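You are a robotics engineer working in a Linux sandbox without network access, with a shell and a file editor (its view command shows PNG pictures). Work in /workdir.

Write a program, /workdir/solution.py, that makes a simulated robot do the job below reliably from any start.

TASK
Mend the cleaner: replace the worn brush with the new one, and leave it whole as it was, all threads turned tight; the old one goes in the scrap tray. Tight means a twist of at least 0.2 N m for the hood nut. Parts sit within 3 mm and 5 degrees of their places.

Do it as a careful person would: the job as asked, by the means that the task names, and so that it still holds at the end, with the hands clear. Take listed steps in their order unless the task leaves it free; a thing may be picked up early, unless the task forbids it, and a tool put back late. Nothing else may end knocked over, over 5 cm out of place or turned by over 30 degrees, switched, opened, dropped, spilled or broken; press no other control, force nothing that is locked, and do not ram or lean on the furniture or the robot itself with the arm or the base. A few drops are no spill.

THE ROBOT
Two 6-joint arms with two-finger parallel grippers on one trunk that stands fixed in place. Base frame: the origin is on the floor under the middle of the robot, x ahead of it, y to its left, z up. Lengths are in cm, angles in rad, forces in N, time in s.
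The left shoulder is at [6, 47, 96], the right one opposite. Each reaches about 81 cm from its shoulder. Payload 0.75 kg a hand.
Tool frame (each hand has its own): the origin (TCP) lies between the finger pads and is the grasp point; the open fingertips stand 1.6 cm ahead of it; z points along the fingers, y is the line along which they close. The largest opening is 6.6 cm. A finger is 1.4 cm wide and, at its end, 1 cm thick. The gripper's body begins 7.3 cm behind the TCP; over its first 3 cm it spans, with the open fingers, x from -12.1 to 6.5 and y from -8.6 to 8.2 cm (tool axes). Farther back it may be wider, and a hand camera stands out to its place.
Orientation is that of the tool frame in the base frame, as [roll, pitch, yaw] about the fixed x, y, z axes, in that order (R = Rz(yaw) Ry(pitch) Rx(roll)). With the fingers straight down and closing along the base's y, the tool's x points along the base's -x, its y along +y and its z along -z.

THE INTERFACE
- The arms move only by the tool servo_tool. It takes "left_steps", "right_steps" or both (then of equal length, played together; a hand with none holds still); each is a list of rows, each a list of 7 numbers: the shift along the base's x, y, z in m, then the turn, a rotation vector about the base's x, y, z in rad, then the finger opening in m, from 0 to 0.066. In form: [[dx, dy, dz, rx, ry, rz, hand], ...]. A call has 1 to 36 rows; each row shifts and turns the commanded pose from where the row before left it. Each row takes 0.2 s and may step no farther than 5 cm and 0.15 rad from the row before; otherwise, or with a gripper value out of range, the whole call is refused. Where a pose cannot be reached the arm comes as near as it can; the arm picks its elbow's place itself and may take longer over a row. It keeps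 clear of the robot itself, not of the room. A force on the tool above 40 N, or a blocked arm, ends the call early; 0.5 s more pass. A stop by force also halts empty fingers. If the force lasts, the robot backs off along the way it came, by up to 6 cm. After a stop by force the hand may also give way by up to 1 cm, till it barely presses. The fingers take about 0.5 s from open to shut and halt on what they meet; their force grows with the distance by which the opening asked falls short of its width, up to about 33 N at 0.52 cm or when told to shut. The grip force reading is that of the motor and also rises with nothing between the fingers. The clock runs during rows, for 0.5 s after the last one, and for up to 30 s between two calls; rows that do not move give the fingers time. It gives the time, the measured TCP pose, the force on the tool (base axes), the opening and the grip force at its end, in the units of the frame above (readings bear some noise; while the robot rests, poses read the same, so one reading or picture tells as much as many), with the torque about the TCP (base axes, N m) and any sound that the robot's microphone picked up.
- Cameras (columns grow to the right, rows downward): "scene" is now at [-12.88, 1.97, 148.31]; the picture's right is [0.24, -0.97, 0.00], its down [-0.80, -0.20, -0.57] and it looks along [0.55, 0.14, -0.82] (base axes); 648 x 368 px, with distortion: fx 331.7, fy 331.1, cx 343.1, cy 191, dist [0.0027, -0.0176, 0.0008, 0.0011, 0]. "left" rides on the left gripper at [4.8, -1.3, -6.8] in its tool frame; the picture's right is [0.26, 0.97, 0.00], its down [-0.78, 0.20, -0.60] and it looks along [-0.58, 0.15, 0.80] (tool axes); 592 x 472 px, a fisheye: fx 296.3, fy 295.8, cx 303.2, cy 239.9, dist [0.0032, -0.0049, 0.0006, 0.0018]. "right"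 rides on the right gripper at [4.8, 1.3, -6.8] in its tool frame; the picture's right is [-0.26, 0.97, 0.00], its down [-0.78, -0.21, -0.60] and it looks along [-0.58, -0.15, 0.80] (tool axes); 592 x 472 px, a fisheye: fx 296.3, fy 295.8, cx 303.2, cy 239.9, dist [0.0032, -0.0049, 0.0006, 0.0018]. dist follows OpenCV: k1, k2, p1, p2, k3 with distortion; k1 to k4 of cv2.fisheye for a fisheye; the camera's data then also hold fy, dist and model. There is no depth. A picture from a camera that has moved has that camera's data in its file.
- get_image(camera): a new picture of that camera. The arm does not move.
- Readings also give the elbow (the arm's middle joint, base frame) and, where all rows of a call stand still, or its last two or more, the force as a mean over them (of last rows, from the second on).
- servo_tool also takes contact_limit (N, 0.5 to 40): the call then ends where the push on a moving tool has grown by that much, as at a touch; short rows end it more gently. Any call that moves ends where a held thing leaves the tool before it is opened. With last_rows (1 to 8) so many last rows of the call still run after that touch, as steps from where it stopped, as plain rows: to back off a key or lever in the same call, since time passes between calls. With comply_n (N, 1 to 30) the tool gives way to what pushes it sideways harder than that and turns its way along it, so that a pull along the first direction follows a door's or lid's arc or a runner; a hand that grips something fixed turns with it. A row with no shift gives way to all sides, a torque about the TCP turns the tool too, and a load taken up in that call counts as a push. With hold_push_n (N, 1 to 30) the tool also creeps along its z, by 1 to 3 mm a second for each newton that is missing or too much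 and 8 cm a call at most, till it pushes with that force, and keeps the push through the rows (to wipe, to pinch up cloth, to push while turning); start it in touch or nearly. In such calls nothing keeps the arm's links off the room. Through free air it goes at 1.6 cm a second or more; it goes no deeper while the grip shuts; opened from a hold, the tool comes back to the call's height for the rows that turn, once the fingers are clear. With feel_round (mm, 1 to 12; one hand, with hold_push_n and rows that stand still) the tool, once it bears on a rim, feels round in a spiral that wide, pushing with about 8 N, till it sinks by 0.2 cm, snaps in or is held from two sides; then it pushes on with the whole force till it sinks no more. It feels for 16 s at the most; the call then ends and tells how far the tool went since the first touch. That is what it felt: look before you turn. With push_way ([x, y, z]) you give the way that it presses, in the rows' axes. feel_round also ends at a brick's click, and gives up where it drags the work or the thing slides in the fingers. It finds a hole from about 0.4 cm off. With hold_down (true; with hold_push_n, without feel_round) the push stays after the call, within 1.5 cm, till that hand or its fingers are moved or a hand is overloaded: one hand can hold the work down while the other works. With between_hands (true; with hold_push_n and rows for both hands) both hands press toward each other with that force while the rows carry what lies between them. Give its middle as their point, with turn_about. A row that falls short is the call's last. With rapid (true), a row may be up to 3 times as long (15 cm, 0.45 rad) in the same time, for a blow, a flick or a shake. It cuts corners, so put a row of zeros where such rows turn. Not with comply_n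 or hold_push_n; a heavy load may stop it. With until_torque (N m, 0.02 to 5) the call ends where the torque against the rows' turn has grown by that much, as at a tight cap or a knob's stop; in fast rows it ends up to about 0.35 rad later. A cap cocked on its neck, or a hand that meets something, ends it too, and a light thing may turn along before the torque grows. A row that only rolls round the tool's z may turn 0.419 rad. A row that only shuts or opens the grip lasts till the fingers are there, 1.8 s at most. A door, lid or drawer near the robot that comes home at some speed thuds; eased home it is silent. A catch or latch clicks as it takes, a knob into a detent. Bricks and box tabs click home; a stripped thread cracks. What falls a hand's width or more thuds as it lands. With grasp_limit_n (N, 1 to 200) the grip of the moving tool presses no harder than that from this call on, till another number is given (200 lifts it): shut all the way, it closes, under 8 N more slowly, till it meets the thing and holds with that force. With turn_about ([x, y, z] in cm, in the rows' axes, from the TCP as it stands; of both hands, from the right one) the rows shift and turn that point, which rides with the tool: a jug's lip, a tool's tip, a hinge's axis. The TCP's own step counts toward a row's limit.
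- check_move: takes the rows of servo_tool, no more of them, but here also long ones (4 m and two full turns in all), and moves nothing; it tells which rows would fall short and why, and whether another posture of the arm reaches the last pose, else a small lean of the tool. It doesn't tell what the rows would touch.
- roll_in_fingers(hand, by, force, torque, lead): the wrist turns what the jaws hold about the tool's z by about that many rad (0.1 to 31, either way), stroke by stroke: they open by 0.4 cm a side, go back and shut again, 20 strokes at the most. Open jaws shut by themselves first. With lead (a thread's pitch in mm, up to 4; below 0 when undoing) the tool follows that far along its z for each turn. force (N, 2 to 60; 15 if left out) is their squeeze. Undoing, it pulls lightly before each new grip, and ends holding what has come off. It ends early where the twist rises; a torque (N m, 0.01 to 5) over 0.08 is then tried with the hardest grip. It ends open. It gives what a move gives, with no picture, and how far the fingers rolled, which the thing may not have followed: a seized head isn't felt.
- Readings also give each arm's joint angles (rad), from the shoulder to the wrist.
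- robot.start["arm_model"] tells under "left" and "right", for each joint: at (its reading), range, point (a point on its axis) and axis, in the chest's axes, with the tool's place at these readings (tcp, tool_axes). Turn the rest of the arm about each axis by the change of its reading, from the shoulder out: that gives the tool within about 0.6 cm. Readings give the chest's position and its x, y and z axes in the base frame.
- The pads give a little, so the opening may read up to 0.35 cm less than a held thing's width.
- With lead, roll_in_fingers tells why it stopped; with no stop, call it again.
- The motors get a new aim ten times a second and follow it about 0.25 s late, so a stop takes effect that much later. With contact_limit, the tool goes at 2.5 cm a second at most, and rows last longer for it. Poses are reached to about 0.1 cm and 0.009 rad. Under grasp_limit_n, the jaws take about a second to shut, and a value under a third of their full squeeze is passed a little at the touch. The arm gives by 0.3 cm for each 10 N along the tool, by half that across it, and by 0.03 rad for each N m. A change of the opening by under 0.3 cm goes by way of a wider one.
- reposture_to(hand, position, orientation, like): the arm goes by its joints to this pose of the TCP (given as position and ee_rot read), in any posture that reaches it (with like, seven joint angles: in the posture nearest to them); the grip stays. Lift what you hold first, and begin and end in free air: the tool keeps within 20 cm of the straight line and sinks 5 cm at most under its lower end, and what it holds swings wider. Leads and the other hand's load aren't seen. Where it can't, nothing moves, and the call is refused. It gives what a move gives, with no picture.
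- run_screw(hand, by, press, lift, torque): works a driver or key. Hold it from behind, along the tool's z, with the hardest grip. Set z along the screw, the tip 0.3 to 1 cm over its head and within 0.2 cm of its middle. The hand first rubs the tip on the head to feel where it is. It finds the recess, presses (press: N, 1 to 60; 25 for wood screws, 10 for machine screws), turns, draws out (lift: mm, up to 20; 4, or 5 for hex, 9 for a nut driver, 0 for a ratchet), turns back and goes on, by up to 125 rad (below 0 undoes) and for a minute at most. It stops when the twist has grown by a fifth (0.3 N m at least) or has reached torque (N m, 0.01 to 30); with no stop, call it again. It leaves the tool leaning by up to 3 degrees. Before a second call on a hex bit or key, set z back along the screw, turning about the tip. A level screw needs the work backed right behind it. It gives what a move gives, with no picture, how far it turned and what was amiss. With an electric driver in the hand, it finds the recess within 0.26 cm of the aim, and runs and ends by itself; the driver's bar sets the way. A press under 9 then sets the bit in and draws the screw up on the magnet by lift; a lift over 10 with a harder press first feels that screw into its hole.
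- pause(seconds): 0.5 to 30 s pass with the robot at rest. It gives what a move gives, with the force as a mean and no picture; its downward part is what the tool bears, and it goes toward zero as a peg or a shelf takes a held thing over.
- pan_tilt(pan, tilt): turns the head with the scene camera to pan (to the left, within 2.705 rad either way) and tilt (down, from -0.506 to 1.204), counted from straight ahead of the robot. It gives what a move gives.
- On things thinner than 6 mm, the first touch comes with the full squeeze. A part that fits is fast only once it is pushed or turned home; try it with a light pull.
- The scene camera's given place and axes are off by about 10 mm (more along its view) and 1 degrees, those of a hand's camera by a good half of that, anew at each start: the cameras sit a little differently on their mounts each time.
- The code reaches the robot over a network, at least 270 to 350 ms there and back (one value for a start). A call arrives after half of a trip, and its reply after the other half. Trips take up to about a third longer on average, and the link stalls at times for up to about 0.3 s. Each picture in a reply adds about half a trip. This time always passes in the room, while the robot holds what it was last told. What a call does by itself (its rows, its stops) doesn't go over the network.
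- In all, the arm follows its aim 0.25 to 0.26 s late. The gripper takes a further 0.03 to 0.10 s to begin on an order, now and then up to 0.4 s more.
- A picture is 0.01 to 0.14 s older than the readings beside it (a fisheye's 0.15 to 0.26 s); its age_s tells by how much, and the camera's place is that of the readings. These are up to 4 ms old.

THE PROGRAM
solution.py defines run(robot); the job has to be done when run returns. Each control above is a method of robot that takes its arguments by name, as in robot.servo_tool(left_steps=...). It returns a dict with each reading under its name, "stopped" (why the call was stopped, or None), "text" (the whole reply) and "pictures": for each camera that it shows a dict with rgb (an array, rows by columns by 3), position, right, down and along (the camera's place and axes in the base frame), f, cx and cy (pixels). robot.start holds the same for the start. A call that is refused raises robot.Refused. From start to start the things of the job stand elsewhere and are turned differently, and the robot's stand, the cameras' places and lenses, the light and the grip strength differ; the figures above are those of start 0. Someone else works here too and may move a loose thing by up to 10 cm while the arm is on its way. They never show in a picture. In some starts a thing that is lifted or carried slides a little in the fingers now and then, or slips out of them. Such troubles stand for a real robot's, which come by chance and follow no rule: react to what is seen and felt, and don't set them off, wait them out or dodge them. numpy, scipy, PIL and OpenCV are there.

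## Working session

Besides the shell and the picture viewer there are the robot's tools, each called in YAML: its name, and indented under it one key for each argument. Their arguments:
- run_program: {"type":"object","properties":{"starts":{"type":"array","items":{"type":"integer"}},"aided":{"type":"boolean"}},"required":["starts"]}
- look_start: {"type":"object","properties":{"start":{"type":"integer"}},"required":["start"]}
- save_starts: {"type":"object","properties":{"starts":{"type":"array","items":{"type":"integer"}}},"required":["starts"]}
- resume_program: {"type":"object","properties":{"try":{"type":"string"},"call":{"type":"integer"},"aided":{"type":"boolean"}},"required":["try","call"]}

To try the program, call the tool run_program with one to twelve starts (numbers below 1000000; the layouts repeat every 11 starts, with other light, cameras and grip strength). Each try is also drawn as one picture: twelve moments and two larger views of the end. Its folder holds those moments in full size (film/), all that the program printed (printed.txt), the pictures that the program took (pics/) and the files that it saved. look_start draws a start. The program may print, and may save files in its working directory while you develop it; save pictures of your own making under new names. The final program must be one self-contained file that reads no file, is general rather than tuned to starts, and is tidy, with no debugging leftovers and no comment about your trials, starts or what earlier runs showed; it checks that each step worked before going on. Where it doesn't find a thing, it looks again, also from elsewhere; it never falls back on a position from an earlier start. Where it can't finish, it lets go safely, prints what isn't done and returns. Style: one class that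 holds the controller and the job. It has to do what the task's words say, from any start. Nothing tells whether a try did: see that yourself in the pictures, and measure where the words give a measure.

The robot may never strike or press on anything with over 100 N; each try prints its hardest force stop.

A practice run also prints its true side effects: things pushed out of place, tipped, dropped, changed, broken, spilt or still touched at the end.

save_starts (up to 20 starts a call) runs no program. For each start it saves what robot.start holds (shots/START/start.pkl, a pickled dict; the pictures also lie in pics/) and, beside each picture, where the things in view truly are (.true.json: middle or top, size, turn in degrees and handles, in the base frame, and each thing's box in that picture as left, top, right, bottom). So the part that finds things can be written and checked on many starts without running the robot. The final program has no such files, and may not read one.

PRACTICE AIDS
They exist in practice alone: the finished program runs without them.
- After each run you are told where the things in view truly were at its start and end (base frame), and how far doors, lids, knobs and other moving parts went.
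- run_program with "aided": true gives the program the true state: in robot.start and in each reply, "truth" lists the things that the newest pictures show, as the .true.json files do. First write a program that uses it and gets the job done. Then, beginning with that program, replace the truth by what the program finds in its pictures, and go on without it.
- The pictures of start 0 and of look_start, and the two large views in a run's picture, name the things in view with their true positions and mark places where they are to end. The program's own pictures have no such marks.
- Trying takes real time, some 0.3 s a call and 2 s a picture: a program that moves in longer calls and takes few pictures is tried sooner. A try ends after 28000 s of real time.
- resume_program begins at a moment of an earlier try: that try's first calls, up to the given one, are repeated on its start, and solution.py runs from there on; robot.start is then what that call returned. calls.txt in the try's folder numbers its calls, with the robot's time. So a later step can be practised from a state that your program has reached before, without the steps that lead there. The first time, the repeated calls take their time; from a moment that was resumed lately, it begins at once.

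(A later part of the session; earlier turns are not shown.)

View /tmp/o0.jpg

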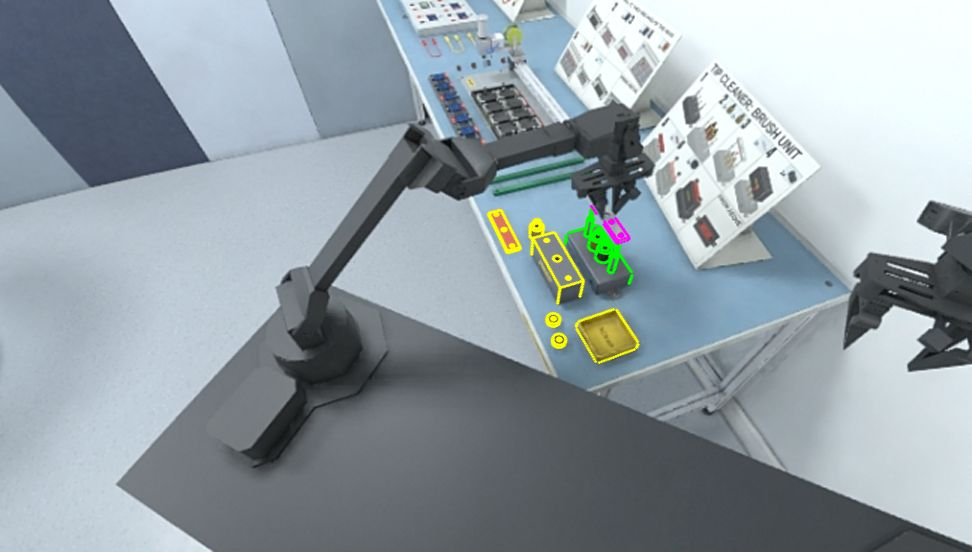

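```bash
cd /workdir; ls; ls dev; cat dev/build.sh; wc -l dev/*.py; sed -n 1,420p dev/mender.py
```

```text
dev
pics
runs
shots
solution.py
start0
__pycache__
am.pkl
b2.py
b3.py
b4.py
b5.py
ba.py
ba2.py
base.py
bias.py
body.py
body_v1.py
body_v2.py
build.sh
cfg.json
cl.pkl
ctl.py
dbg.py
dims.py
drops.py
ed.py
ex.py
fc.txt
finger.pkl
fitcleaner.py
fitfinger.py
geo.py
handv.py
kin.py
mender.py
mont.py
off.py
ortho.py
raw.py
replay.py
showlog.py
sl
slides.py
t1.py
t2.py
t3.py
t_cal.py
t_first.py
t_spot.py
vis.py
x_moves.py
x_tight.py
x_tight2.py
#!/bin/bash
cd /workdir && cat dev/geo.py dev/body.py > dev/mender.py && python3 -m pyflakes dev/mender.py 2>/dev/null || python3 -c "import sys; sys.path.insert(0,'/workdir/dev'); import mender"
    17 dev/b2.py
    20 dev/b3.py
    18 dev/b4.py
    14 dev/b5.py
    42 dev/ba.py
    70 dev/ba2.py
    35 dev/base.py
    11 dev/bias.py
  1255 dev/body.py
  1114 dev/body_v1.py
  1238 dev/body_v2.py
    58 dev/ctl.py
   140 dev/dbg.py
    29 dev/dims.py
    15 dev/drops.py
     9 dev/ed.py
    20 dev/ex.py
    48 dev/fitcleaner.py
    40 dev/fitfinger.py
   183 dev/geo.py
    13 dev/handv.py
    20 dev/kin.py
  1438 dev/mender.py
    18 dev/mont.py
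    14 dev/off.py
    16 dev/ortho.py
     9 dev/raw.py
    16 dev/replay.py
     7 dev/showlog.py
    11 dev/slides.py
    13 dev/t1.py
    15 dev/t2.py
    12 dev/t3.py
    24 dev/t_cal.py
    14 dev/t_first.py
    31 dev/t_spot.py
    96 dev/vis.py
    25 dev/x_moves.py
    14 dev/x_tight.py
    13 dev/x_tight2.py
  6195 total
"""Mends a tip cleaner: takes it apart, swaps the worn brush for the new one and puts it together again."""
from itertools import islice, product
from types import SimpleNamespace

import cv2
import numpy as np
from numpy.linalg import inv, norm
from scipy.linalg import block_diag, eigh
from scipy.ndimage import gaussian_filter1d
from scipy.spatial import ConvexHull, KDTree
from scipy.spatial.transform import Rotation

UP = np.array([0.0, 0.0, 1.0])
QUARTER = np.pi / 2


def frame(origin=(0, 0, 0), turn=(0, 0, 0)):
    """A 4 x 4 pose from an origin and a rotation vector."""
    pose = np.eye(4)
    pose[:3, :3] = cv2.Rodrigues(np.array(turn, float))[0]
    pose[:3, 3] = origin
    return pose


def upright(x=0.0, y=0.0, z=0.0, yaw=0.0):
    return frame((x, y, z), (0, 0, yaw))


def yaw_of(pose):
    return np.arctan2(pose[1, 0], pose[0, 0])


def from_axes(axes, origin):
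    return frame(origin, Rotation.from_matrix(np.transpose(axes)).as_rotvec())


def apply(pose, points):
    return np.asarray(points) @ pose[:3, :3].T + pose[:3, 3]


def moved(pose, twist):
    """The pose shifted by twist[:3] and turned about its own origin by twist[3:]."""
    result = frame(turn=twist[3:]) @ pose
    result[:3, 3] = pose[:3, 3] + twist[:3]
    return result


def between(start, end):
    """The twist that moves one pose to another."""
    turn = Rotation.from_matrix(end[:3, :3] @ start[:3, :3].T).as_rotvec()
    return np.r_[end[:3, 3] - start[:3, 3], turn]


def unit(vectors):
    return vectors / (norm(vectors, axis=-1, keepdims=True) + 1e-12)


def project(picture, points):
    """Pixels of points given in the camera's axes."""
    x, y, z = np.moveaxis(points, -1, 0)
    k = picture["dist"]
    radius = np.hypot(x, y) + 1e-9
    if picture["model"] == "fisheye":
        angle = np.arctan2(radius, z)
        scale = angle * np.polyval([k[3], k[2], k[1], k[0], 1], angle ** 2) / radius
    else:
        z = np.maximum(z, 0.5 * radius)
        scale = np.polyval([k[4], k[1], k[0], 1], (radius / z) ** 2) / z
    return np.stack([x * scale * picture["f"] + picture["cx"], y * scale * picture["fy"] + picture["cy"]], -1)


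def sample(image, pixels, outside=0.0):
    pixels = np.asarray(pixels, np.float32)
    return cv2.remap(image, pixels[..., 0], pixels[..., 1], cv2.INTER_LINEAR, borderValue=outside)


def in_picture(picture, pixels, margin=6):
    size = np.array(picture["rgb"].shape[1::-1])
    inside = np.all((pixels > margin) & (pixels < size - margin), -1)
    if picture["model"] == "fisheye":
        inside &= norm(pixels - size / 2, axis=-1) < 0.515 * size[0]
    return inside


def solid(corners, edges=np.zeros((0, 13)), side=None):
    """A convex piece: its corners, faces, edge samples and, if round, its side (radius, bottom, top, x).

    An edge sample is a point, its tangent, the normals of the two faces that meet there and a fillet radius.
    """
    corners = np.array(corners, float)
    faces = np.unique(ConvexHull(corners).equations.round(6), axis=0)
    return {"corners": corners, "faces": faces, "edges": edges, "side": side}


def rim(radius, z, x, facing, count):
    angles = np.arange(count) * 2 * np.pi / count
    out = np.c_[np.cos(angles), np.sin(angles), np.zeros(count)]
    return np.c_[out * radius + [x, 0, z], np.cross(UP, out), np.tile(facing * UP, (count, 1)), out, np.zeros(count)]


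def bores(holes, z):
    rims = [rim(radius, z, x, 1, 12) for x, radius in holes]
    for edges in rims:
        edges[:, 9:12] = UP
    return rims


def drum(radius, bottom, top, x=0.0, bore=None):
    count = 28 if radius > 1 else 12
    rims = [rim(radius, top, x, 1, count), rim(radius, bottom, x, -1, count)]
    edges = np.vstack(rims + bores([(x, bore)] if bore else [], top))
    return solid(np.vstack(rims)[:, :3], edges, (radius, bottom, top, x))


def block(length, width, bottom, top, fillet=0.0, holes=()):
    half = np.array([length, width, top - bottom]) / 2
    middle = UP * (top + bottom) / 2
    edges = bores(holes, top)
    for along, (first, second) in enumerate([(1, 2), (2, 0), (0, 1)]):
        count = max(2, int(round(half[along])) * 4)
        tangent = np.eye(3)[along]
        steps = np.linspace(-1, 1, count)[:, None] * tangent * (half[along] - fillet - 0.25)
        for a in (-np.eye(3)[first], np.eye(3)[first]):
            for b in (-np.eye(3)[second], np.eye(3)[second]):
                points = middle + (a + b) * (half - fillet) + steps
                edges.append(np.c_[points, np.tile([*tangent, *a, *b, fillet], (count, 1))])
    signs = np.array([[a, b, c] for a in (-1, 1) for b in (-1, 1) for c in (-1, 1)])
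    return solid(middle + signs * half, np.vstack(edges))


def outline(piece, eye):
    """A piece's edges as seen from eye: points, tangents, outward directions, and which are seen, which bound it."""
    edges = piece["edges"]
    points, tangents, first, second, fillet = edges[:, :3], edges[:, 3:6], edges[:, 6:9], edges[:, 9:12], edges[:, 12:]
    rays = unit(eye - points)
    facing = np.c_[np.sum(first * rays, 1), np.sum(second * rays, 1)]
    outward = unit(np.cross(tangents, rays))
    outward *= np.where(np.sum(outward * (first + second), 1) < 0, -1, 1)[:, None]
    bounding = (facing.max(1) > 0.03) & (facing.min(1) < 0.03)
    seen = bounding | ((facing.min(1) > 0.03) & (fillet[:, 0] == 0))
    points = points + fillet * outward
    if piece["side"]:
        radius, bottom, top, x = piece["side"]
        distance = np.hypot(eye[0] - x, eye[1])
        heights = np.linspace(bottom, top, 4 + 2 * int(top - bottom))[1:-1]
        angles = np.arctan2(eye[1], eye[0] - x) + np.repeat([-1, 1], len(heights)) * np.arccos(min(1, radius / distance))
        out = np.c_[np.cos(angles), np.sin(angles), 0 * angles]
        clear = np.full(len(out), distance > 1.5 * radius + 1)
        points = np.vstack([points, out * radius + [x, 0, 0] + np.tile(heights, 2)[:, None] * UP])
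        tangents, outward = np.vstack([tangents, 0 * out + UP]), np.vstack([outward, out])
        seen, bounding = np.r_[seen, clear], np.r_[bounding, clear]
    return points, tangents, outward, seen, bounding


def screened(piece, eye, points, margin):
    """Which points the piece, grown by margin, hides from eye."""
    faces = piece["faces"]
    start = faces[:, :3] @ eye + faces[:, 3] - margin
    slope = (points - eye) @ faces[:, :3].T
    crossing = -start / np.where(slope == 0, 1e-12, slope)
    enter = np.where(slope < 0, crossing, -np.inf).max(-1)
    leave = np.where(slope >= 0, crossing, np.inf).min(-1)
    return (enter < leave) & (enter < 1) & (leave > 0)


def match_edges(picture, points, tangents, outward, reach, dark_inside=False):
    """Looks across each edge (camera axes) for a step in colour: its offset in pixels, its weight, pixels per cm."""
    pixels = project(picture, points)
    along = unit(project(picture, points + 0.01 * tangents) - pixels)
    across = along[:, ::-1] * [-1, 1]
    scale = np.sum((project(picture, points + 0.01 * outward) - pixels) * across, 1) / 0.01
    across *= np.sign(scale)[:, None]
    offsets = np.arange(-reach - 2, reach + 2.1, 0.5)
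    line = pixels[:, None] + offsets[:, None] * across[:, None]
    profile = sum(sample(picture["tone"], line + shift * along[:, None]) for shift in (-1, 0, 1)) / 3
    slope = 2 * gaussian_filter1d(profile, 1.2, axis=1, order=1)[:, 3:-3]
    strength = np.maximum(slope.sum(2), 0) / 3 ** 0.5 if dark_inside else norm(slope, axis=2)
    before, here, after, offsets = strength[:, :-2], strength[:, 1:-1], strength[:, 2:], offsets[4:-4]
    peaks = (here > before) & (here >= after) & (here > 0.012)
    best = np.arange(len(points)), np.argmax(peaks * np.sqrt(here) * np.exp(-1.4 * (offsets / reach) ** 2), 1)
    before, here, after = before[best], here[best], after[best]
    offset = offsets[best[1]] + 0.25 * (before - after) / np.minimum(before - 2 * here + after, -1e-9)
    return np.where(peaks[best], offset, 0), peaks[best] * np.minimum(here / 0.06, 1), np.abs(scale)


def gap_between(first, second):
    """A lower bound of the distance between two pieces in the same axes."""
    return max((b["corners"] @ a["faces"][:, :3].T + a["faces"][:, 3]).min(0).max()
               for a, b in ((first, second), (second, first)))


def placed(piece, pose):
    normals = piece["faces"][:, :3] @ pose[:3, :3].T
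    return {"corners": apply(pose, piece["corners"]),
            "faces": np.c_[normals, piece["faces"][:, 3] - normals @ pose[:3, 3]]}


def corners_of(thing):
    return np.vstack([piece["corners"] for piece in thing.pieces])


def silhouette(thing, eye, depth):
    """Points of a thing's outline as seen from eye, in its axes, and steps of some depth outward from them."""
    points, _, outward, _, bounding = map(np.concatenate, zip(*(outline(piece, eye) for piece in thing.pieces)))
    for piece in thing.pieces:
        bounding &= ~screened(piece, eye, 2 * (points + depth * outward) - eye, 0)
    return points[bounding], depth * outward[bounding]


def top_of(thing):
    """The point over a thing's middle at the height of its highest corner."""
    middle = apply(thing.pose, thing.pieces[0]["corners"].mean(0))
    return np.r_[middle[:2], apply(thing.pose, corners_of(thing))[:, 2].max()]


def resting(thing, tilt=(0, 0)):
    """The pose of a thing that is tipped about its x and y and lies on the origin."""
    pose = frame(turn=(*tilt, 0)) @ frame(-thing.pieces[0]["corners"].mean(0))
    return frame(-UP * apply(pose, corners_of(thing))[:, 2].min()) @ pose


def fanned(thing, attitude, reach):
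    """An attitude, turned about the vertical to either side, where that changes the thing's outline."""
    step = 0.25 if thing.round else 0.1
    count = 0 if thing.round and abs(attitude[2, 2]) > 0.9 else round(reach / step)
    return [upright(yaw=index * step) @ attitude for index in range(-count, count + 1)]


def either_way(*tilts):
    return [(0, 0)] + [(sign * x, sign * y) for x, y in tilts for sign in (1, -1)]


def cuboid(xs, ys, zs):
    return solid(list(product(xs, ys, zs)))


def grid(centre, reach, step):
    """Points round a centre, out to reach (x, y, z)."""
    axes = [np.arange(-round(r / step), round(r / step) + 1) * step for r in reach]
    return np.stack(np.meshgrid(*axes), -1).reshape(-1, 3) + centre


def spread(*deviations):
    return np.diag(np.square(deviations))


# The cleaner's axes: origin on the bench under its middle, x along it, y towards the arm, z up. Lengths in cm.
STUD_X, STUD_TOP, SPINDLE_X, SPINDLE_TOP, CLEANER_TOP = 5.6, 12.0, 1.725, 9.9, 12.6
PITCH, THREAD = 0.1, 0.65
PULL = 3.8
# Readings of the wrist's torque (N m), which hold about 0.05 of friction: on the seat, jammed, tight, not to be passed.
SEATED_TORQUE, JAM_TORQUE, TIGHT_TORQUE, FULL_TORQUE = 0.14, 0.19, 0.27, 0.38

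# seat: height of the underside when fitted; entry: that height when the holes meet their pins; width: across the grip;
# grips: height of the grip over the underside, for a hand that leans on the part by 0, 1, 2 ... eighths of a turn;
# tilts: how it may come to lie, as turns about its x and y.
BRUSH = dict(seat=4.4, entry=SPINDLE_TOP, width=1.5, grips=(3.85, 4.15, 4.1), tilts=either_way((0, QUARTER)), round=True)
PLATE = dict(entry=STUD_TOP, grips=(0.55, 0.87), round=False,
             tilts=either_way((0.4, 0), (0.8, 0), (1.4, 0), (0, 0.14), (0, 0.28), (0, 0.45)))
PARTS = {
    "base": dict(colour="grey", seat=0.0, round=False, pieces=[
        block(16.0, 8.4, -0.5, 4.3, fillet=0.55), cuboid((-10.3, 10.3), (-1.4, 1.4), (0, 0.4))] + [
        piece for side in (-1, 1) for piece in (
            drum(0.59, 4.3, 9.3, side * STUD_X), drum(0.25, 9.3, 11.95, side * STUD_X),
            drum(0.57, 4.3, 4.4, side * SPINDLE_X), drum(0.29, 4.4, 9.78, side * SPINDLE_X))]),
    "tray": dict(colour="gold", seat=0.0, round=False, pieces=[block(9.0, 9.0, 0, 2.3, fillet=0.3)]),
    "brush": dict(BRUSH, colour="gold", pieces=[drum(1.5, 0, 2.97), drum(0.76, 2.97, 4.6, bore=0.38)]),
    "worn brush": dict(BRUSH, colour="grey", pieces=[drum(1.355, 0, 2.97), drum(0.76, 2.97, 4.6, bore=0.38)]),
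    "bridge": dict(PLATE, colour="grey", seat=9.3, width=2.4, pieces=[
        block(13.2, 2.42, 0, 0.8, holes=[(x, 0.35) for x in (-STUD_X, -SPINDLE_X, SPINDLE_X, STUD_X)] + [(0, 0.58)])]),
    "guard": dict(PLATE, colour="red", seat=10.4, width=3.2, pieces=[
        block(13.4, 3.2, 0, 0.8, holes=[(-STUD_X, 0.35), (STUD_X, 0.35), (0, 0.5)])]),
    "hood": dict(colour="grey", seat=4.3, entry=STUD_TOP - 5.8, width=5.2, grips=(4.4, 4.7), round=False,
                 tilts=either_way((0, 0.14), (0.2, 0)),
                 pieces=[block(14.6, 5.2, 0, 6.1, holes=[(-STUD_X, 0.375), (STUD_X, 0.375), (0, 0.8)])]),
    "nut": dict(colour="grey", seat=11.2, entry=STUD_TOP, width=2.5, grips=(0.9, 1.2, 0.9, 0.65, 0.7),
                tilts=either_way((0, QUARTER)) + [(0, np.pi)], round=True,
                pieces=[drum(1.26, 0.4, 1.4, bore=0.36), drum(0.65, 0, 0.4)]),
}

# The hand, in tool axes. A finger's y counts outward from its own face.
FINGERTIP = 1.6
HAND = [cuboid((-2.9, 2.9), (-8.6, 8.6), (-10.8, -7.3)), cuboid((2.9, 6.6), (-2.6, 0), (-10.2, -6.6)),
        cuboid((-12.1, -2.9), (-2.5, 2.5), (-15, -10)), cuboid((-3.8, 3.8), (-3.8, 3.8), (-23, -10.8))]
FINGER_BULK = [[(x, y, 1.0) for x in (-0.8, 1.0) for y in (0, 1)]
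               + [(x, y, z) for x in (-3.1, 3.1) for y in (0.5, 3) for z in (-5, -7.3)]]
FINGER_SHADE = [[(x, y, 1.62) for x in (-0.09, 0.91) for y in (0, 0.2)]
                + [(x, y, -4.6) for x in (-2.35, 2.25) for y in (0.6, 3)],
                [(x, y, z) for y in (0.6, 2.8) for x, z in (
                    (1.5, -2.6), (2.2, -3.0), (2.65, -3.8), (2.75, -7.5), (-2.3, -7.5), (-2.3, -4.6))]]
# A finger's outline in the hand's camera: from, to, outward, samples.
FINGER_EDGES = [((0.71, -0.007, 1.6), (0.11, -0.007, 1.6), (0, -1, 0), 8),
                ((-0.16, 0.016, 1.37), (-1.705, 0.458, -3.01), (-1, -1, 0), 30),
                ((0.946, 0.304, 1.355), (1.447, 1.358, -1.03), (0, 1, 1), 20)]

# The arm: its six joints among the seven readings; how far each sags, trails its command and gives for 1 N cm (rad).
JOINTS = [0, 1, 3, 4, 5, 6]
SAG = np.array([0.0, 21.0, 6.0, 0.0, 0.0, 0.0]) * 1e-3
FRICTION = np.array([2.7, 13.0, 4.4, 3.8, 4.5, 2.4]) * 1e-3
GIVE = np.array([10.0, 7.0, 5.5, 55.0, 18.0, 100.0]) * 1e-5
WRIST_TO_TCP, WRIST_REACH = 19.97, 59.0
GENTLE_GRIP, FIRM_GRIP = 10, 200
OPEN, ROLL_SPAN, MAX_LEAN = 6.6, 2.5, 0.9
STANDBY = {"left": (30, 45, 112), "right": (25, -25, 108)}
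TRIES, STROKES = 5, 16
TIP_ERROR, HELD_MARGIN = 0.6, 0.2
FAIR_MATCH, GOOD_MATCH, SURE_MATCH, CLOSE_MATCH = 0.45, 0.65, 0.75, 0.85
DOWN = frame(turn=(0, np.pi, 0))
ASIDE = upright(20, 9, 22) @ DOWN

# How far a thing may be from where it is thought to be, by where it is: shifts (cm) and turns (rad).
PLAY = {"fixed": spread(*[0.002] * 3, *[1e-4] * 3), "cleaner": spread(0.06, 0.06, 0.04, 0.002, 0.002, 0.008),
        "bench": spread(1.0, 1.0, 0.1, 0.005, 0.005, 0.2), "astray": spread(1.0, 1.0, 0.4, 0.1, 0.1, 0.2),
        "hand": spread(0.4, 0.05, 0.4, 0.015, 0.03, 0.02)}
LOOSE = ("bench", "astray")
BENCH = grid((0, 0, 0), (32, 24, 0), 1.0)
# Places from which to look over the bench: x, y and the wrist's roll.
LOOKOUTS = [(4, 2, 1.0), (-12, 8, 1.0), (18, 8, 1.0), (0, 6, -0.8), (0, 0, 2.4), (-14, 0, 2.4), (14, 2, 2.4), (-4, 2, -2.2)]


class Mender:
    """Changes the cleaner's worn brush with the left arm, guided by the hand's camera."""

    def __init__(self, robot):
        self.robot = robot
        self.reading = robot.start
        model = robot.start["arm_model"]["left"]
        chest = np.array(robot.start["chest position"])
        self.zero = np.array(model["at"])[JOINTS]
        self.limits = np.array(model["range"])[JOINTS]
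        self.pivots = np.array(model["point"])[JOINTS] + chest
        self.axes = unit(np.array(model["axis"])[JOINTS])
        self.tool = from_axes(model["tool_axes"], model["tcp"] + chest)
        self.mount = inv(self.tool) @ self.given_pose(robot.start["pictures"]["left"])
        self.opening = OPEN
        self.command, self.aim = self.joints, self.forward(self.joints)[0]
        self.drive = np.array([np.zeros(6), SAG, FRICTION])
        self.drive_doubt = spread(*[0.1] * 3, *[0.004] * 3, *(0.002 + 0.2 * SAG), *(0.3 * FRICTION))
        self.reset_model(np.eye(4))
        self.things, self.held = [], None
        self.free, self.foreign = np.zeros(len(BENCH), bool), np.zeros(len(BENCH), bool)
        self.base = self.add("base", "fixed")
        self.hood, self.guard, self.bridge = (self.add(kind, "cleaner") for kind in ("hood", "guard", "bridge"))
        self.nuts = [self.add("nut", "cleaner", x) for x in (-STUD_X, STUD_X)]
        self.brushes = [self.add("brush", "cleaner", x) for x in (-SPINDLE_X, SPINDLE_X)]
        self.new_brush, self.tray, self.worn_brush = self.add("brush", None), self.add("tray", None), None

    def reset_model(self, stand):
        """Starts the arm's model afresh from a rough pose of the robot in the cleaner's axes."""
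        self.stand = self.head = stand
        self.offsets, self.flange, self.last_seen_from = np.zeros(6), np.eye(4), self.joints
        self.doubt = spread(0.01, *[0.03] * 4, 0.02, 1.5, 1.5, 1.5, 0.04, *[0.04] * 3, *[0.004] * 3)

    def add(self, kind, place, x=0.0):
        thing = SimpleNamespace(kind=kind, place=place, spread=PLAY.get(place), parking=None, fallen=False, **PARTS[kind])
        thing.pose = thing.prior = thing.home = upright(x, 0, thing.seat)
        self.things.append(thing)
        return thing

    def note(self, thing, place, pose):
        """Notes where a thing is. The pose of one in the hand is in tool axes."""
        thing.place, thing.pose, thing.prior, thing.spread = place, pose, pose, PLAY.get(place)
        if place == "hand" or thing is self.held:
            self.held, thing.fallen = thing if place == "hand" else None, place is None

    # ---- Kinematics

    @property
    def joints(self):
        return np.array(self.reading["left_joint angles"])[JOINTS]

    @property
    def hand(self):
        return self.kinematics(self.joints)[0]

    def forward(self, joints):
        """The tool's pose in the base frame as the motors have it, with each joint's axis and pivot."""
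        chain, axes, pivots = np.eye(4), [], []
        for axis, pivot, angle in zip(self.axes, self.pivots, joints - self.zero):
            axes.append(chain[:3, :3] @ axis)
            pivots.append(apply(chain, pivot))
            link = frame(turn=axis * angle)
            link[:3, 3] = pivot - link[:3, :3] @ pivot
            chain = chain @ link
        return chain @ self.tool, np.array(axes), np.array(pivots)

    def kinematics(self, joints, point=(0, 0, 0)):
        """The tool's true pose in the cleaner's axes, and the Jacobian of a point on it."""
        pose, axes, pivots = self.forward(joints + self.offsets)
        pose = self.stand @ pose @ self.flange
        axes = axes @ self.stand[:3, :3].T
        return pose, np.c_[np.cross(axes, apply(pose, point) - apply(self.stand, pivots)), axes].T

    def solve(self, goal, joints):
        """Joint angles for a pose, or None where the arm can't take it."""
        for _ in range(40):
            pose, jacobian = self.kinematics(joints)
            error = between(pose, goal)
            if norm(error) < 1e-4:
                return joints if np.all(np.abs(joints - self.limits.mean(1)) < np.ptp(self.limits, 1) / 2 - 0.05) else None
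            step = np.linalg.solve(jacobian, error)
            joints = joints + step / max(1, np.abs(step[:5]).max() / 0.2)
            joints[2] = max(joints[2], 0.1)
            joints[5] = (joints[5] + np.pi) % (2 * np.pi) - np.pi
        return None

    def within_reach(self, pose):
        """The pose, leaned towards the shoulder as far as the reach needs, about the grip or the held part's holes."""
        pivot = np.array([0, 0, FINGERTIP - 0.4])
        if self.held:
            pivot = apply(self.held.pose, UP * (STUD_TOP - self.held.entry if self.held.kind == "hood" else 0))
        centre = apply(pose, pivot)
        for _ in range(60):
            arm = apply(pose, -WRIST_TO_TCP * UP) - apply(self.stand, self.pivots[1])
            excess = norm(arm) - WRIST_REACH
            if excess < 0.005:
                break
            turn = unit(np.cross(pose[:3, 2], arm)) * min(excess / 25, 0.1)
            pose = frame(centre, turn) @ frame(-centre) @ pose
        return pose
```

```bash
cd /workdir; sed -n 420,760p dev/mender.py
```

```text
        return pose

    # ---- Motion

    def loads(self, joints):
        """The share of its full sag that each joint shows: the shoulder's grows as the arm stretches."""
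        return np.array([1, norm((self.forward(joints)[2][4] - self.pivots[1])[:2]) / WRIST_REACH, 1, 1, 1, 1])

    def aim_for(self, joints):
        """The pose to command so that the arm, but for friction, rests at these joint angles."""
        drift, sag, _ = self.drive
        return moved(self.forward(joints - sag * self.loads(joints))[0], -drift)

    def send(self, commands, **options):
        """Plays joint commands, one a row. Tells whether they ran to the end."""
        for first in range(0, len(commands), 36):
            batch = commands[first:first + 36]
            aims = [self.aim, *map(self.aim_for, batch)]
            rows = [[*(step[:3] / 100).tolist(), *step[3:].tolist(), self.opening / 100]
                    for step in map(between, aims, aims[1:])]
            self.reading = self.robot.servo_tool(left_steps=rows, **options)
            self.command, self.aim = batch[-1], aims[-1]
            if self.reading["stopped"]:
                self.command, self.aim = self.joints, self.aim_for(self.joints)
                self.drive_doubt[:6, :6] += spread(0.2, 0.2, 0.6, 0.015, 0.015, 0.01)
                return False
        return True

    def follow(self, path, free=True):
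        """Leads each joint along a path by as much as its friction holds it back, then lets it rest there."""
        path = np.array([self.joints, *path])
        steps = np.diff(path, axis=0)
        ways = np.sign(steps) * (np.abs(steps).sum(0) > 0.25 * FRICTION)
        led = list(path[1:] + ways * self.drive[2])
        finished = self.send([path[0] + ways[0] * self.drive[2], *led, led[-1], led[-1], path[-1]])
        if self.held and not self.is_holding():
            raise RuntimeError(f"the {self.held.kind} left the fingers")
        if not finished:
            raise RuntimeError(self.reading["stopped"])
        if free:
            self.learn_drive(path[-1], ways[-1], np.abs(path[-1] - path[0]))

    def learn_drive(self, goal, ways, travel):
        """Corrects the estimates of drift, sag and friction by where a move in free air ended (a Kalman filter)."""
        pose, axes, pivots = self.forward(goal)
        jacobian = np.c_[np.cross(axes, pose[:3, 3] - pivots), axes].T
        effects = np.c_[np.eye(6), jacobian * self.loads(goal), -jacobian * ways]
        self.drive_doubt += spread(*[0.015 + 0.1 * travel[:3].max()] * 3, *[0.0004] * 3, *(0.003 * travel[:5]), 0, *(0.01 * FRICTION))
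        noise = spread(*[0.045] * 3, *[0.002] * 3) + jacobian @ spread(*(0.4 * FRICTION)) @ jacobian.T
        gain = self.drive_doubt @ effects.T @ inv(effects @ self.drive_doubt @ effects.T + noise)
        self.drive += (gain @ between(pose, self.forward(self.joints)[0])).reshape(3, 6)
        self.drive[2] = np.clip(self.drive[2], 0.5 * FRICTION, 1.6 * FRICTION)
        self.drive_doubt -= gain @ effects @ self.drive_doubt

    def joints_for(self, pose, seed=None):
        joints = self.solve(self.within_reach(pose), self.joints if seed is None else seed)
        if joints is None:
            raise RuntimeError("a pose is out of the arm's reach")
        return joints

    @staticmethod
    def eased(rows):
        """Shares of a way, one a row, that start and end gently and step by 1 / rows at most."""
        count = int(np.ceil(rows)) + 2
        speeds = np.minimum(np.minimum(np.arange(1, count + 1), np.arange(count, 0, -1)), 3)
        return np.cumsum(speeds) / speeds.sum()

    def glide(self, goal, pace=1.5, free=True):
        """Moves along a straight line, by pace cm a row at most."""
        start = self.hand
        twist = between(start, goal)
        path = [self.joints]
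        for share in self.eased(max(norm(twist[:3]) / pace, norm(twist[3:]) / 0.08)):
            path.append(self.joints_for(moved(start, twist * share), path[-1]))
        self.follow(path[1:], free)

    def settle(self, goal, aside=0.12, height=0.12):
        """Glides to a pose until the hand is within the given errors (cm) of it."""
        for attempt in range(9):
            error = between(self.hand, self.within_reach(goal))
            slack = 1 + max(0, attempt - 3) / 5
            if norm(error[:2]) < aside * slack and abs(error[2]) < height * slack and norm(error[3:]) < 0.02 * slack:
                return
            self.glide(goal)
        raise RuntimeError("the hand didn't get to its place")

    def swing(self, goal):
        """Moves to a pose by the joints, which keeps the wrist's roll within its range."""
        start, end, path = self.joints, self.joints_for(goal), []
        if abs(end[5] - start[5]) > 1:
            path = [np.r_[start[:5], start[5] + (end[5] - start[5]) * share] for share in self.eased(abs(end[5] - start[5]) / 0.4)]
            start = path[-1]
        change = np.abs(end - start)
        rows = max(norm(goal[:3, 3] - self.hand[:3, 3]) / 3, norm(change[[0, 3, 5]], 1) / 0.12, change.max() / 0.1)
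        self.follow(path + [start + (end - start) * share for share in self.eased(rows)])

    def at_safe_height(self, pose):
        """The pose, raised until the fingers and what they hold pass over the cleaner."""
        lowest = apply(pose, FINGERTIP * UP)[2]
        if self.held:
            lowest = min(lowest, apply(pose @ self.held.pose, corners_of(self.held))[:, 2].min())
        return frame(UP * max(0, CLEANER_TOP + 2 - lowest)) @ pose

    def rise(self):
        raised = self.at_safe_height(self.hand)
        if raised[2, 3] > self.hand[2, 3] + 0.5:
            self.glide(raised, free=False)

    def travel(self, goal):
        """Goes up, across and down to a pose."""
        self.rise()
        raised = self.at_safe_height(goal)
        self.swing(raised)
        if raised[2, 3] > goal[2, 3]:
            self.glide(goal, pace=2.5)

    def set_fingers(self, opening, force=FIRM_GRIP):
        self.opening = min(opening, OPEN)
        self.reading = self.robot.servo_tool(left_steps=[[0.0] * 6 + [self.opening / 100]], grasp_limit_n=force)

    def is_holding(self, thing=None):
        return self.opening == 0 and -0.5 < self.reading["left_finger_gap"] - (thing or self.held).width < 0.35

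    def roll(self, angle, step=0.4, **options):
        """Rolls the wrist to an angle. Tells whether it got there."""
        start = self.command
        rows = int(np.ceil(abs(angle - start[5]) / step))
        return self.send([np.r_[start[:5], roll] for roll in np.linspace(start[5], angle, rows + 1)], **options)

    def stand_by(self, side):
        """Takes an arm out of the way, fingers down. This also makes its commanded pose known."""
        self.reading = self.robot.reposture_to(hand=side, position=list(STANDBY[side]), orientation=[np.pi, 0.0, np.pi],
                                               like=self.reading[f"{side}_joint angles"])
        if side == "left":
            self.command, self.aim = self.joints, frame(STANDBY[side]) @ DOWN

    # ---- Seeing

    @staticmethod
    def given_pose(picture):
        return from_axes([picture["right"], picture["down"], picture["along"]], picture["position"])

    def take_picture(self, camera="left"):
        picture = dict(self.robot.get_image(camera=camera)["pictures"][camera])
        picture["tone"] = np.sqrt(picture["rgb"].astype(np.float32) / 255 + 0.01)
        picture["pose"] = self.hand @ self.mount if camera == "left" else self.head @ self.given_pose(picture)
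        return picture

    @staticmethod
    def fingers(shapes, opening):
        return [solid((np.array(shape) + [0, opening / 2, 0]) * [1, side, 1]) for shape in shapes for side in (-1, 1)]

    def hand_in(self, picture):
        return picture["pose"] @ inv(self.mount) if picture and picture["model"] == "fisheye" else self.hand

    def world_pose(self, thing, picture=None):
        return self.hand_in(picture) @ thing.pose if thing is self.held else thing.pose

    def screens(self, picture):
        """Every piece that may hide another in a picture: its owner, the piece, its pose and a margin."""
        found = [(thing, piece, self.world_pose(thing, picture), -0.03)
                 for thing in self.things if thing.place for piece in thing.pieces]
        if picture["model"] == "fisheye":
            fingers = self.fingers(FINGER_SHADE, self.reading["left_finger_gap"])
            return found + [(None, piece, self.hand_in(picture), 0.1) for piece in fingers]
        return found + [(None, piece, self.hand, 0.5) for piece in HAND + self.fingers(FINGER_BULK, self.opening)]

    def colours(self, picture, *ignore):
        """Each pixel's colour, and how red, gold, grey or like the bench it is; NaN where something known is in front."""
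        logs = np.log(cv2.GaussianBlur(picture["rgb"].astype(np.float32), (0, 0), 0.7) + 8)
        hidden = ~in_picture(picture, np.moveaxis(np.indices(logs.shape[:2])[::-1], 0, -1), margin=2)
        known = np.zeros(hidden.shape, np.uint8)
        for owner, piece, pose, _ in self.screens(picture):
            corners = apply(inv(picture["pose"]) @ pose, piece["corners"])
            if owner is None or (not any(owner is thing for thing in ignore) and corners[:, 2].min() > 0):
                pixels = project(picture, np.linspace(corners[:, None], corners, 5).reshape(-1, 3))
                cv2.fillConvexPoly(known, cv2.convexHull(pixels.round().astype(np.int32)), 1)
        logs[hidden | (known > 0)] = np.nan
        red = np.clip((logs[..., 0] - logs[..., 1] - 0.45) / 0.2, 0, 1)
        gold = np.clip((logs[..., 1] - logs[..., 2] - 0.35) / 0.2, 0, 1) * (1 - red)
        around = self.seen_at(picture, logs, BENCH[np.all(np.abs(BENCH) < (24, 16, 1), 1)])
        around = np.vstack([around[np.isfinite(around[:, 0])], np.log([100, 130, 150])])
        warmth = around[:, 0] - around[:, 2]
        bench = np.median(around[warmth <= np.quantile(warmth, 0.2) + 0.1], 0).astype(np.float32)
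        warmer, greener, darker = np.moveaxis((logs - bench) @ np.float32([[1, -0.5, 0], [0, 1, -1], [-1, -0.5, 0]]), -1, 0)
        green = np.clip((greener - 0.12) / 0.1, 0, 1)
        other = np.clip(np.max([(warmer - 0.08) / 0.14, green, (darker - 0.7) / 0.3], 0), 0, 1)
        grey = other * (1 - red) * (1 - gold) * (1 - green)
        return {"any": logs, "red": red, "gold": gold, "grey": grey, "bench": 1 - other}

    @staticmethod
    def seen_at(picture, image, points):
        pixels = project(picture, apply(inv(picture["pose"]), points))
        return sample(image, pixels.reshape(len(points), -1, 2), (np.nan,) * 3).reshape(pixels.shape[:-1] + image.shape[2:])

    def search(self, picture, image, thing, centres, attitudes):
        """A few poses at which a thing's outline parts its colour in image from the rest, the best first.

        In an image of full colours, any step across the outline counts.
        """
        corners, depth, found = corners_of(thing), 0.35 if picture["model"] == "fisheye" else 0.55, []
        if image.ndim == 2:
            nearby = cv2.dilate(np.nan_to_num(image), np.ones((15, 15)))
            step = np.ptp(corners, 0)[:2].min() / 3
            probes = grid(apply(attitudes[0], corners.mean(0)), (step, step, 0), step)
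            centres = centres[np.any(self.seen_at(picture, nearby, centres[:, None] + probes) > 0.5, 1)]
        cells = np.unique(np.round(centres / (3 if thing.round else 6)), axis=0, return_inverse=True)[1].ravel()
        for cell, attitude in product(np.unique(cells), attitudes):
            spots = centres[cells == cell]
            points, steps = silhouette(thing, apply(inv(frame(spots.mean(0)) @ attitude), picture["pose"][:3, 3]), depth)
            points, steps = spots[:, None] + apply(attitude, points), steps @ attitude[:3, :3].T
            inner, outer = self.seen_at(picture, image, points - steps), self.seen_at(picture, image, points + steps)
            contrast = inner - outer if image.ndim == 2 else np.minimum(norm(inner - outer, axis=-1) / 0.3, 1)
            weights = (steps @ np.c_[attitude[:3, 1], np.cross(attitude[:3, 1], UP)]) ** 2
            weights /= weights.sum(0) + 1e-9
            scores = np.mean(np.nan_to_num(contrast) @ weights / np.maximum(np.isfinite(contrast) @ weights, 0.6), 1)
            if scores.max() > 0.35:
                found.append((scores.max(), frame(spots[scores >= scores.max() - 0.01].mean(0)) @ attitude))
        poses = []
        for _, pose in sorted(found, key=lambda hit: -hit[0]):
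            if len(poses) < 4 and all(norm(pose[:3, 3] - other[:3, 3]) > 2 for other in poses):
                poses.append(pose)
        return poses

    def fit(self, picture, camera_spread, things, first_reach, prior=None):
        """Fits the camera's pose and those of the things to their edges, sought within first_reach pixels.

        Returns the camera's spread and the match: the share of the edges found, for the direction in which it is least.
        """
        priors = [picture["pose"] if prior is None else prior] + [thing.prior for thing in things]
        firmness = block_diag(*map(inv, [camera_spread] + [thing.spread for thing in things]))
        for reach in [*np.geomspace(first_reach, 2, 3 + int(first_reach / 3)).round(), 2]:
            poses = [picture["pose"]] + [thing.pose for thing in things]
            normal, pull = firmness.copy(), firmness @ np.concatenate([*map(between, poses, priors)])
            screens, eye = self.screens(picture), picture["pose"][:3, 3]
            shown, found = 2.0 * np.eye(2), np.eye(2)
            for index, thing in enumerate(things, 1):
                pose = self.world_pose(thing, picture)
                points, tangents, outward = self.visible_edges(picture, thing, pose, screens)
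                if not len(points):
                    continue
                view = inv(picture["pose"]) @ pose
                offset, weight, scale = match_edges(
                    picture, apply(view, points), tangents @ view[:3, :3].T, outward @ view[:3, :3].T, reach)
                push = outward @ thing.pose[:3, :3].T
                hits = push[(weight > 0.25) & (np.abs(offset) < 1.3), :2]
                shown, found = shown + push[:, :2].T @ push[:, :2], found + hits.T @ hits
                rows = np.zeros((len(points), len(pull)))
                rows[:, 6 * index:6 * index + 6] = np.c_[push, np.cross(points @ thing.pose[:3, :3].T, push)]
                if thing is not self.held:
                    rows[:, :6] = -np.c_[push, np.cross(apply(pose, points) - eye, push)]
                rows *= scale[:, None]
                weight = weight / (1 + (offset / max(0.6, reach / 3)) ** 2) / max(1.0, reach / 3) ** 2
                normal += rows.T @ (rows * weight[:, None])
                pull += rows.T @ (weight * offset)
            covariance = inv(normal)
            twists = (covariance @ pull).reshape(-1, 6)
            picture["pose"] = moved(picture["pose"], twists[0])
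            for thing, twist in zip(things, twists[1:]):
                thing.pose = moved(thing.pose, twist)
        return covariance[:6, :6], eigh(found, shown)[0][0]

    def fit_cleaner(self, picture, camera_spread, first_reach, prior=None, shifts=((0, 0, 0),)):
        """Fits the camera to the cleaner and the parts on it, from the best of some shifted starts."""
        marks = [thing for thing in self.things if thing.place in ("fixed", "cleaner")]
        start, fits = picture["pose"], []
        for shift in shifts:
            picture["pose"] = frame(shift) @ start
            for thing in marks:
                thing.pose = thing.prior
            after, match = self.fit(picture, camera_spread, marks, first_reach, prior)
            fits.append((match, after, picture["pose"], [thing.pose for thing in marks]))
            if match > CLOSE_MATCH:
                break
        picture["match"], after, picture["pose"], poses = max(fits, key=lambda fit: fit[0])
        for thing, pose in zip(marks, poses):
            thing.pose = pose
        return after

    @staticmethod
    def visible_edges(picture, thing, pose, screens):
        """Points, tangents and outward directions, in the thing's axes, of those of its edges that the picture shows."""
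        eye = picture["pose"][:3, 3]
        parts = [outline(piece, apply(inv(pose), eye)) for piece in thing.pieces]
        points, tangents, outward, seen, _ = map(np.concatenate, zip(*parts))
        owners = np.repeat([id(piece) for piece in thing.pieces], [len(part[0]) for part in parts])
        world = apply(pose, points)
        seen &= in_picture(picture, project(picture, apply(inv(picture["pose"]), world)))
        if thing.kind in ("base", "hood"):
            seen &= points[:, 2] > 0.6
        for owner, piece, place, margin in screens:
            check = seen & ((owner is not thing) | (owners != id(piece)))
            if owner and owner is not thing and owner.place == "hand":
                margin = HELD_MARGIN
            seen[check] = ~screened(piece, apply(inv(place), eye), apply(inv(place), world[check]), margin)
        return points[seen], tangents[seen], outward[seen]

    def calibrate_camera(self):
        """Finds how the camera sits on the hand from the outlines of the fingers at several openings."""
        views, fits = [], []
        for opening in (5.0, 3.5, 2.0, OPEN):
            self.set_fingers(opening)
            edges = []
            for side, (index, (start, end, outward, count)) in product((-1, 1), enumerate(FINGER_EDGES)):
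                if side > 0 or index == 2 or opening > (6.0, 3.4)[index]:
                    points = np.linspace(start, end, count) + [0, opening / 2, 0]
                    edges.append(np.c_[points, np.tile([*unit(points[1] - points[0]), *outward], (count, 1))]
                                 * np.tile([1, side, 1], 3))
            views.append((self.take_picture(), *np.split(np.vstack(edges), 3, axis=1)))
        for shift in sorted(grid(0, (2, 2, 2), 1), key=norm):
            fits.append(self.fit_mount(views, frame(shift) @ self.mount))
            if fits[-1][0] > CLOSE_MATCH:
                break
        match, mount = max(fits, key=lambda fit: fit[0])
        if match < GOOD_MATCH:
            raise RuntimeError("the fingers weren't made out in the hand's camera")
        self.mount = mount

    def fit_mount(self, views, mount):
        """Fits the camera's pose on the hand to the fingers' edges. Returns the share of them found, and the pose."""
        prior = inv(spread(0.8, 0.8, 0.8, 0.02, 0.02, 0.02))
        for reach in (35, 25, 15, 8, 5, 3, 2, 2):
            normal, pull, found = prior.copy(), prior @ between(mount, self.mount), []
            for picture, points, tangents, outward in views:
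                rays, turn = points - mount[:3, 3], mount[:3, :3]
                across = unit(np.cross(tangents, rays))
                across *= np.sign(np.sum(across * outward, 1))[:, None]
                offset, weight, scale = match_edges(picture, rays @ turn, tangents @ turn, across @ turn, reach, True)
                found.append((weight > 0.25) & (np.abs(offset) < 1))
                rows = -np.c_[across, np.cross(rays, across)] * scale[:, None]
                weight = weight / (1 + (offset / max(0.5, reach / 3)) ** 2) / max(0.7, reach / 3) ** 2
                normal += rows.T @ (rows * weight[:, None])
                pull += rows.T @ (weight * offset)
            mount = moved(mount, np.linalg.solve(normal, pull))
        return np.concatenate(found).mean(), mount

    def look(self, reach=7, picture=None):
        """Measures the cleaner and the held part in a new picture, and corrects the arm's model by it.

        The model is a Kalman filter over the joints' offsets, the robot's stand and the hand's seat on the wrist.
        """
```

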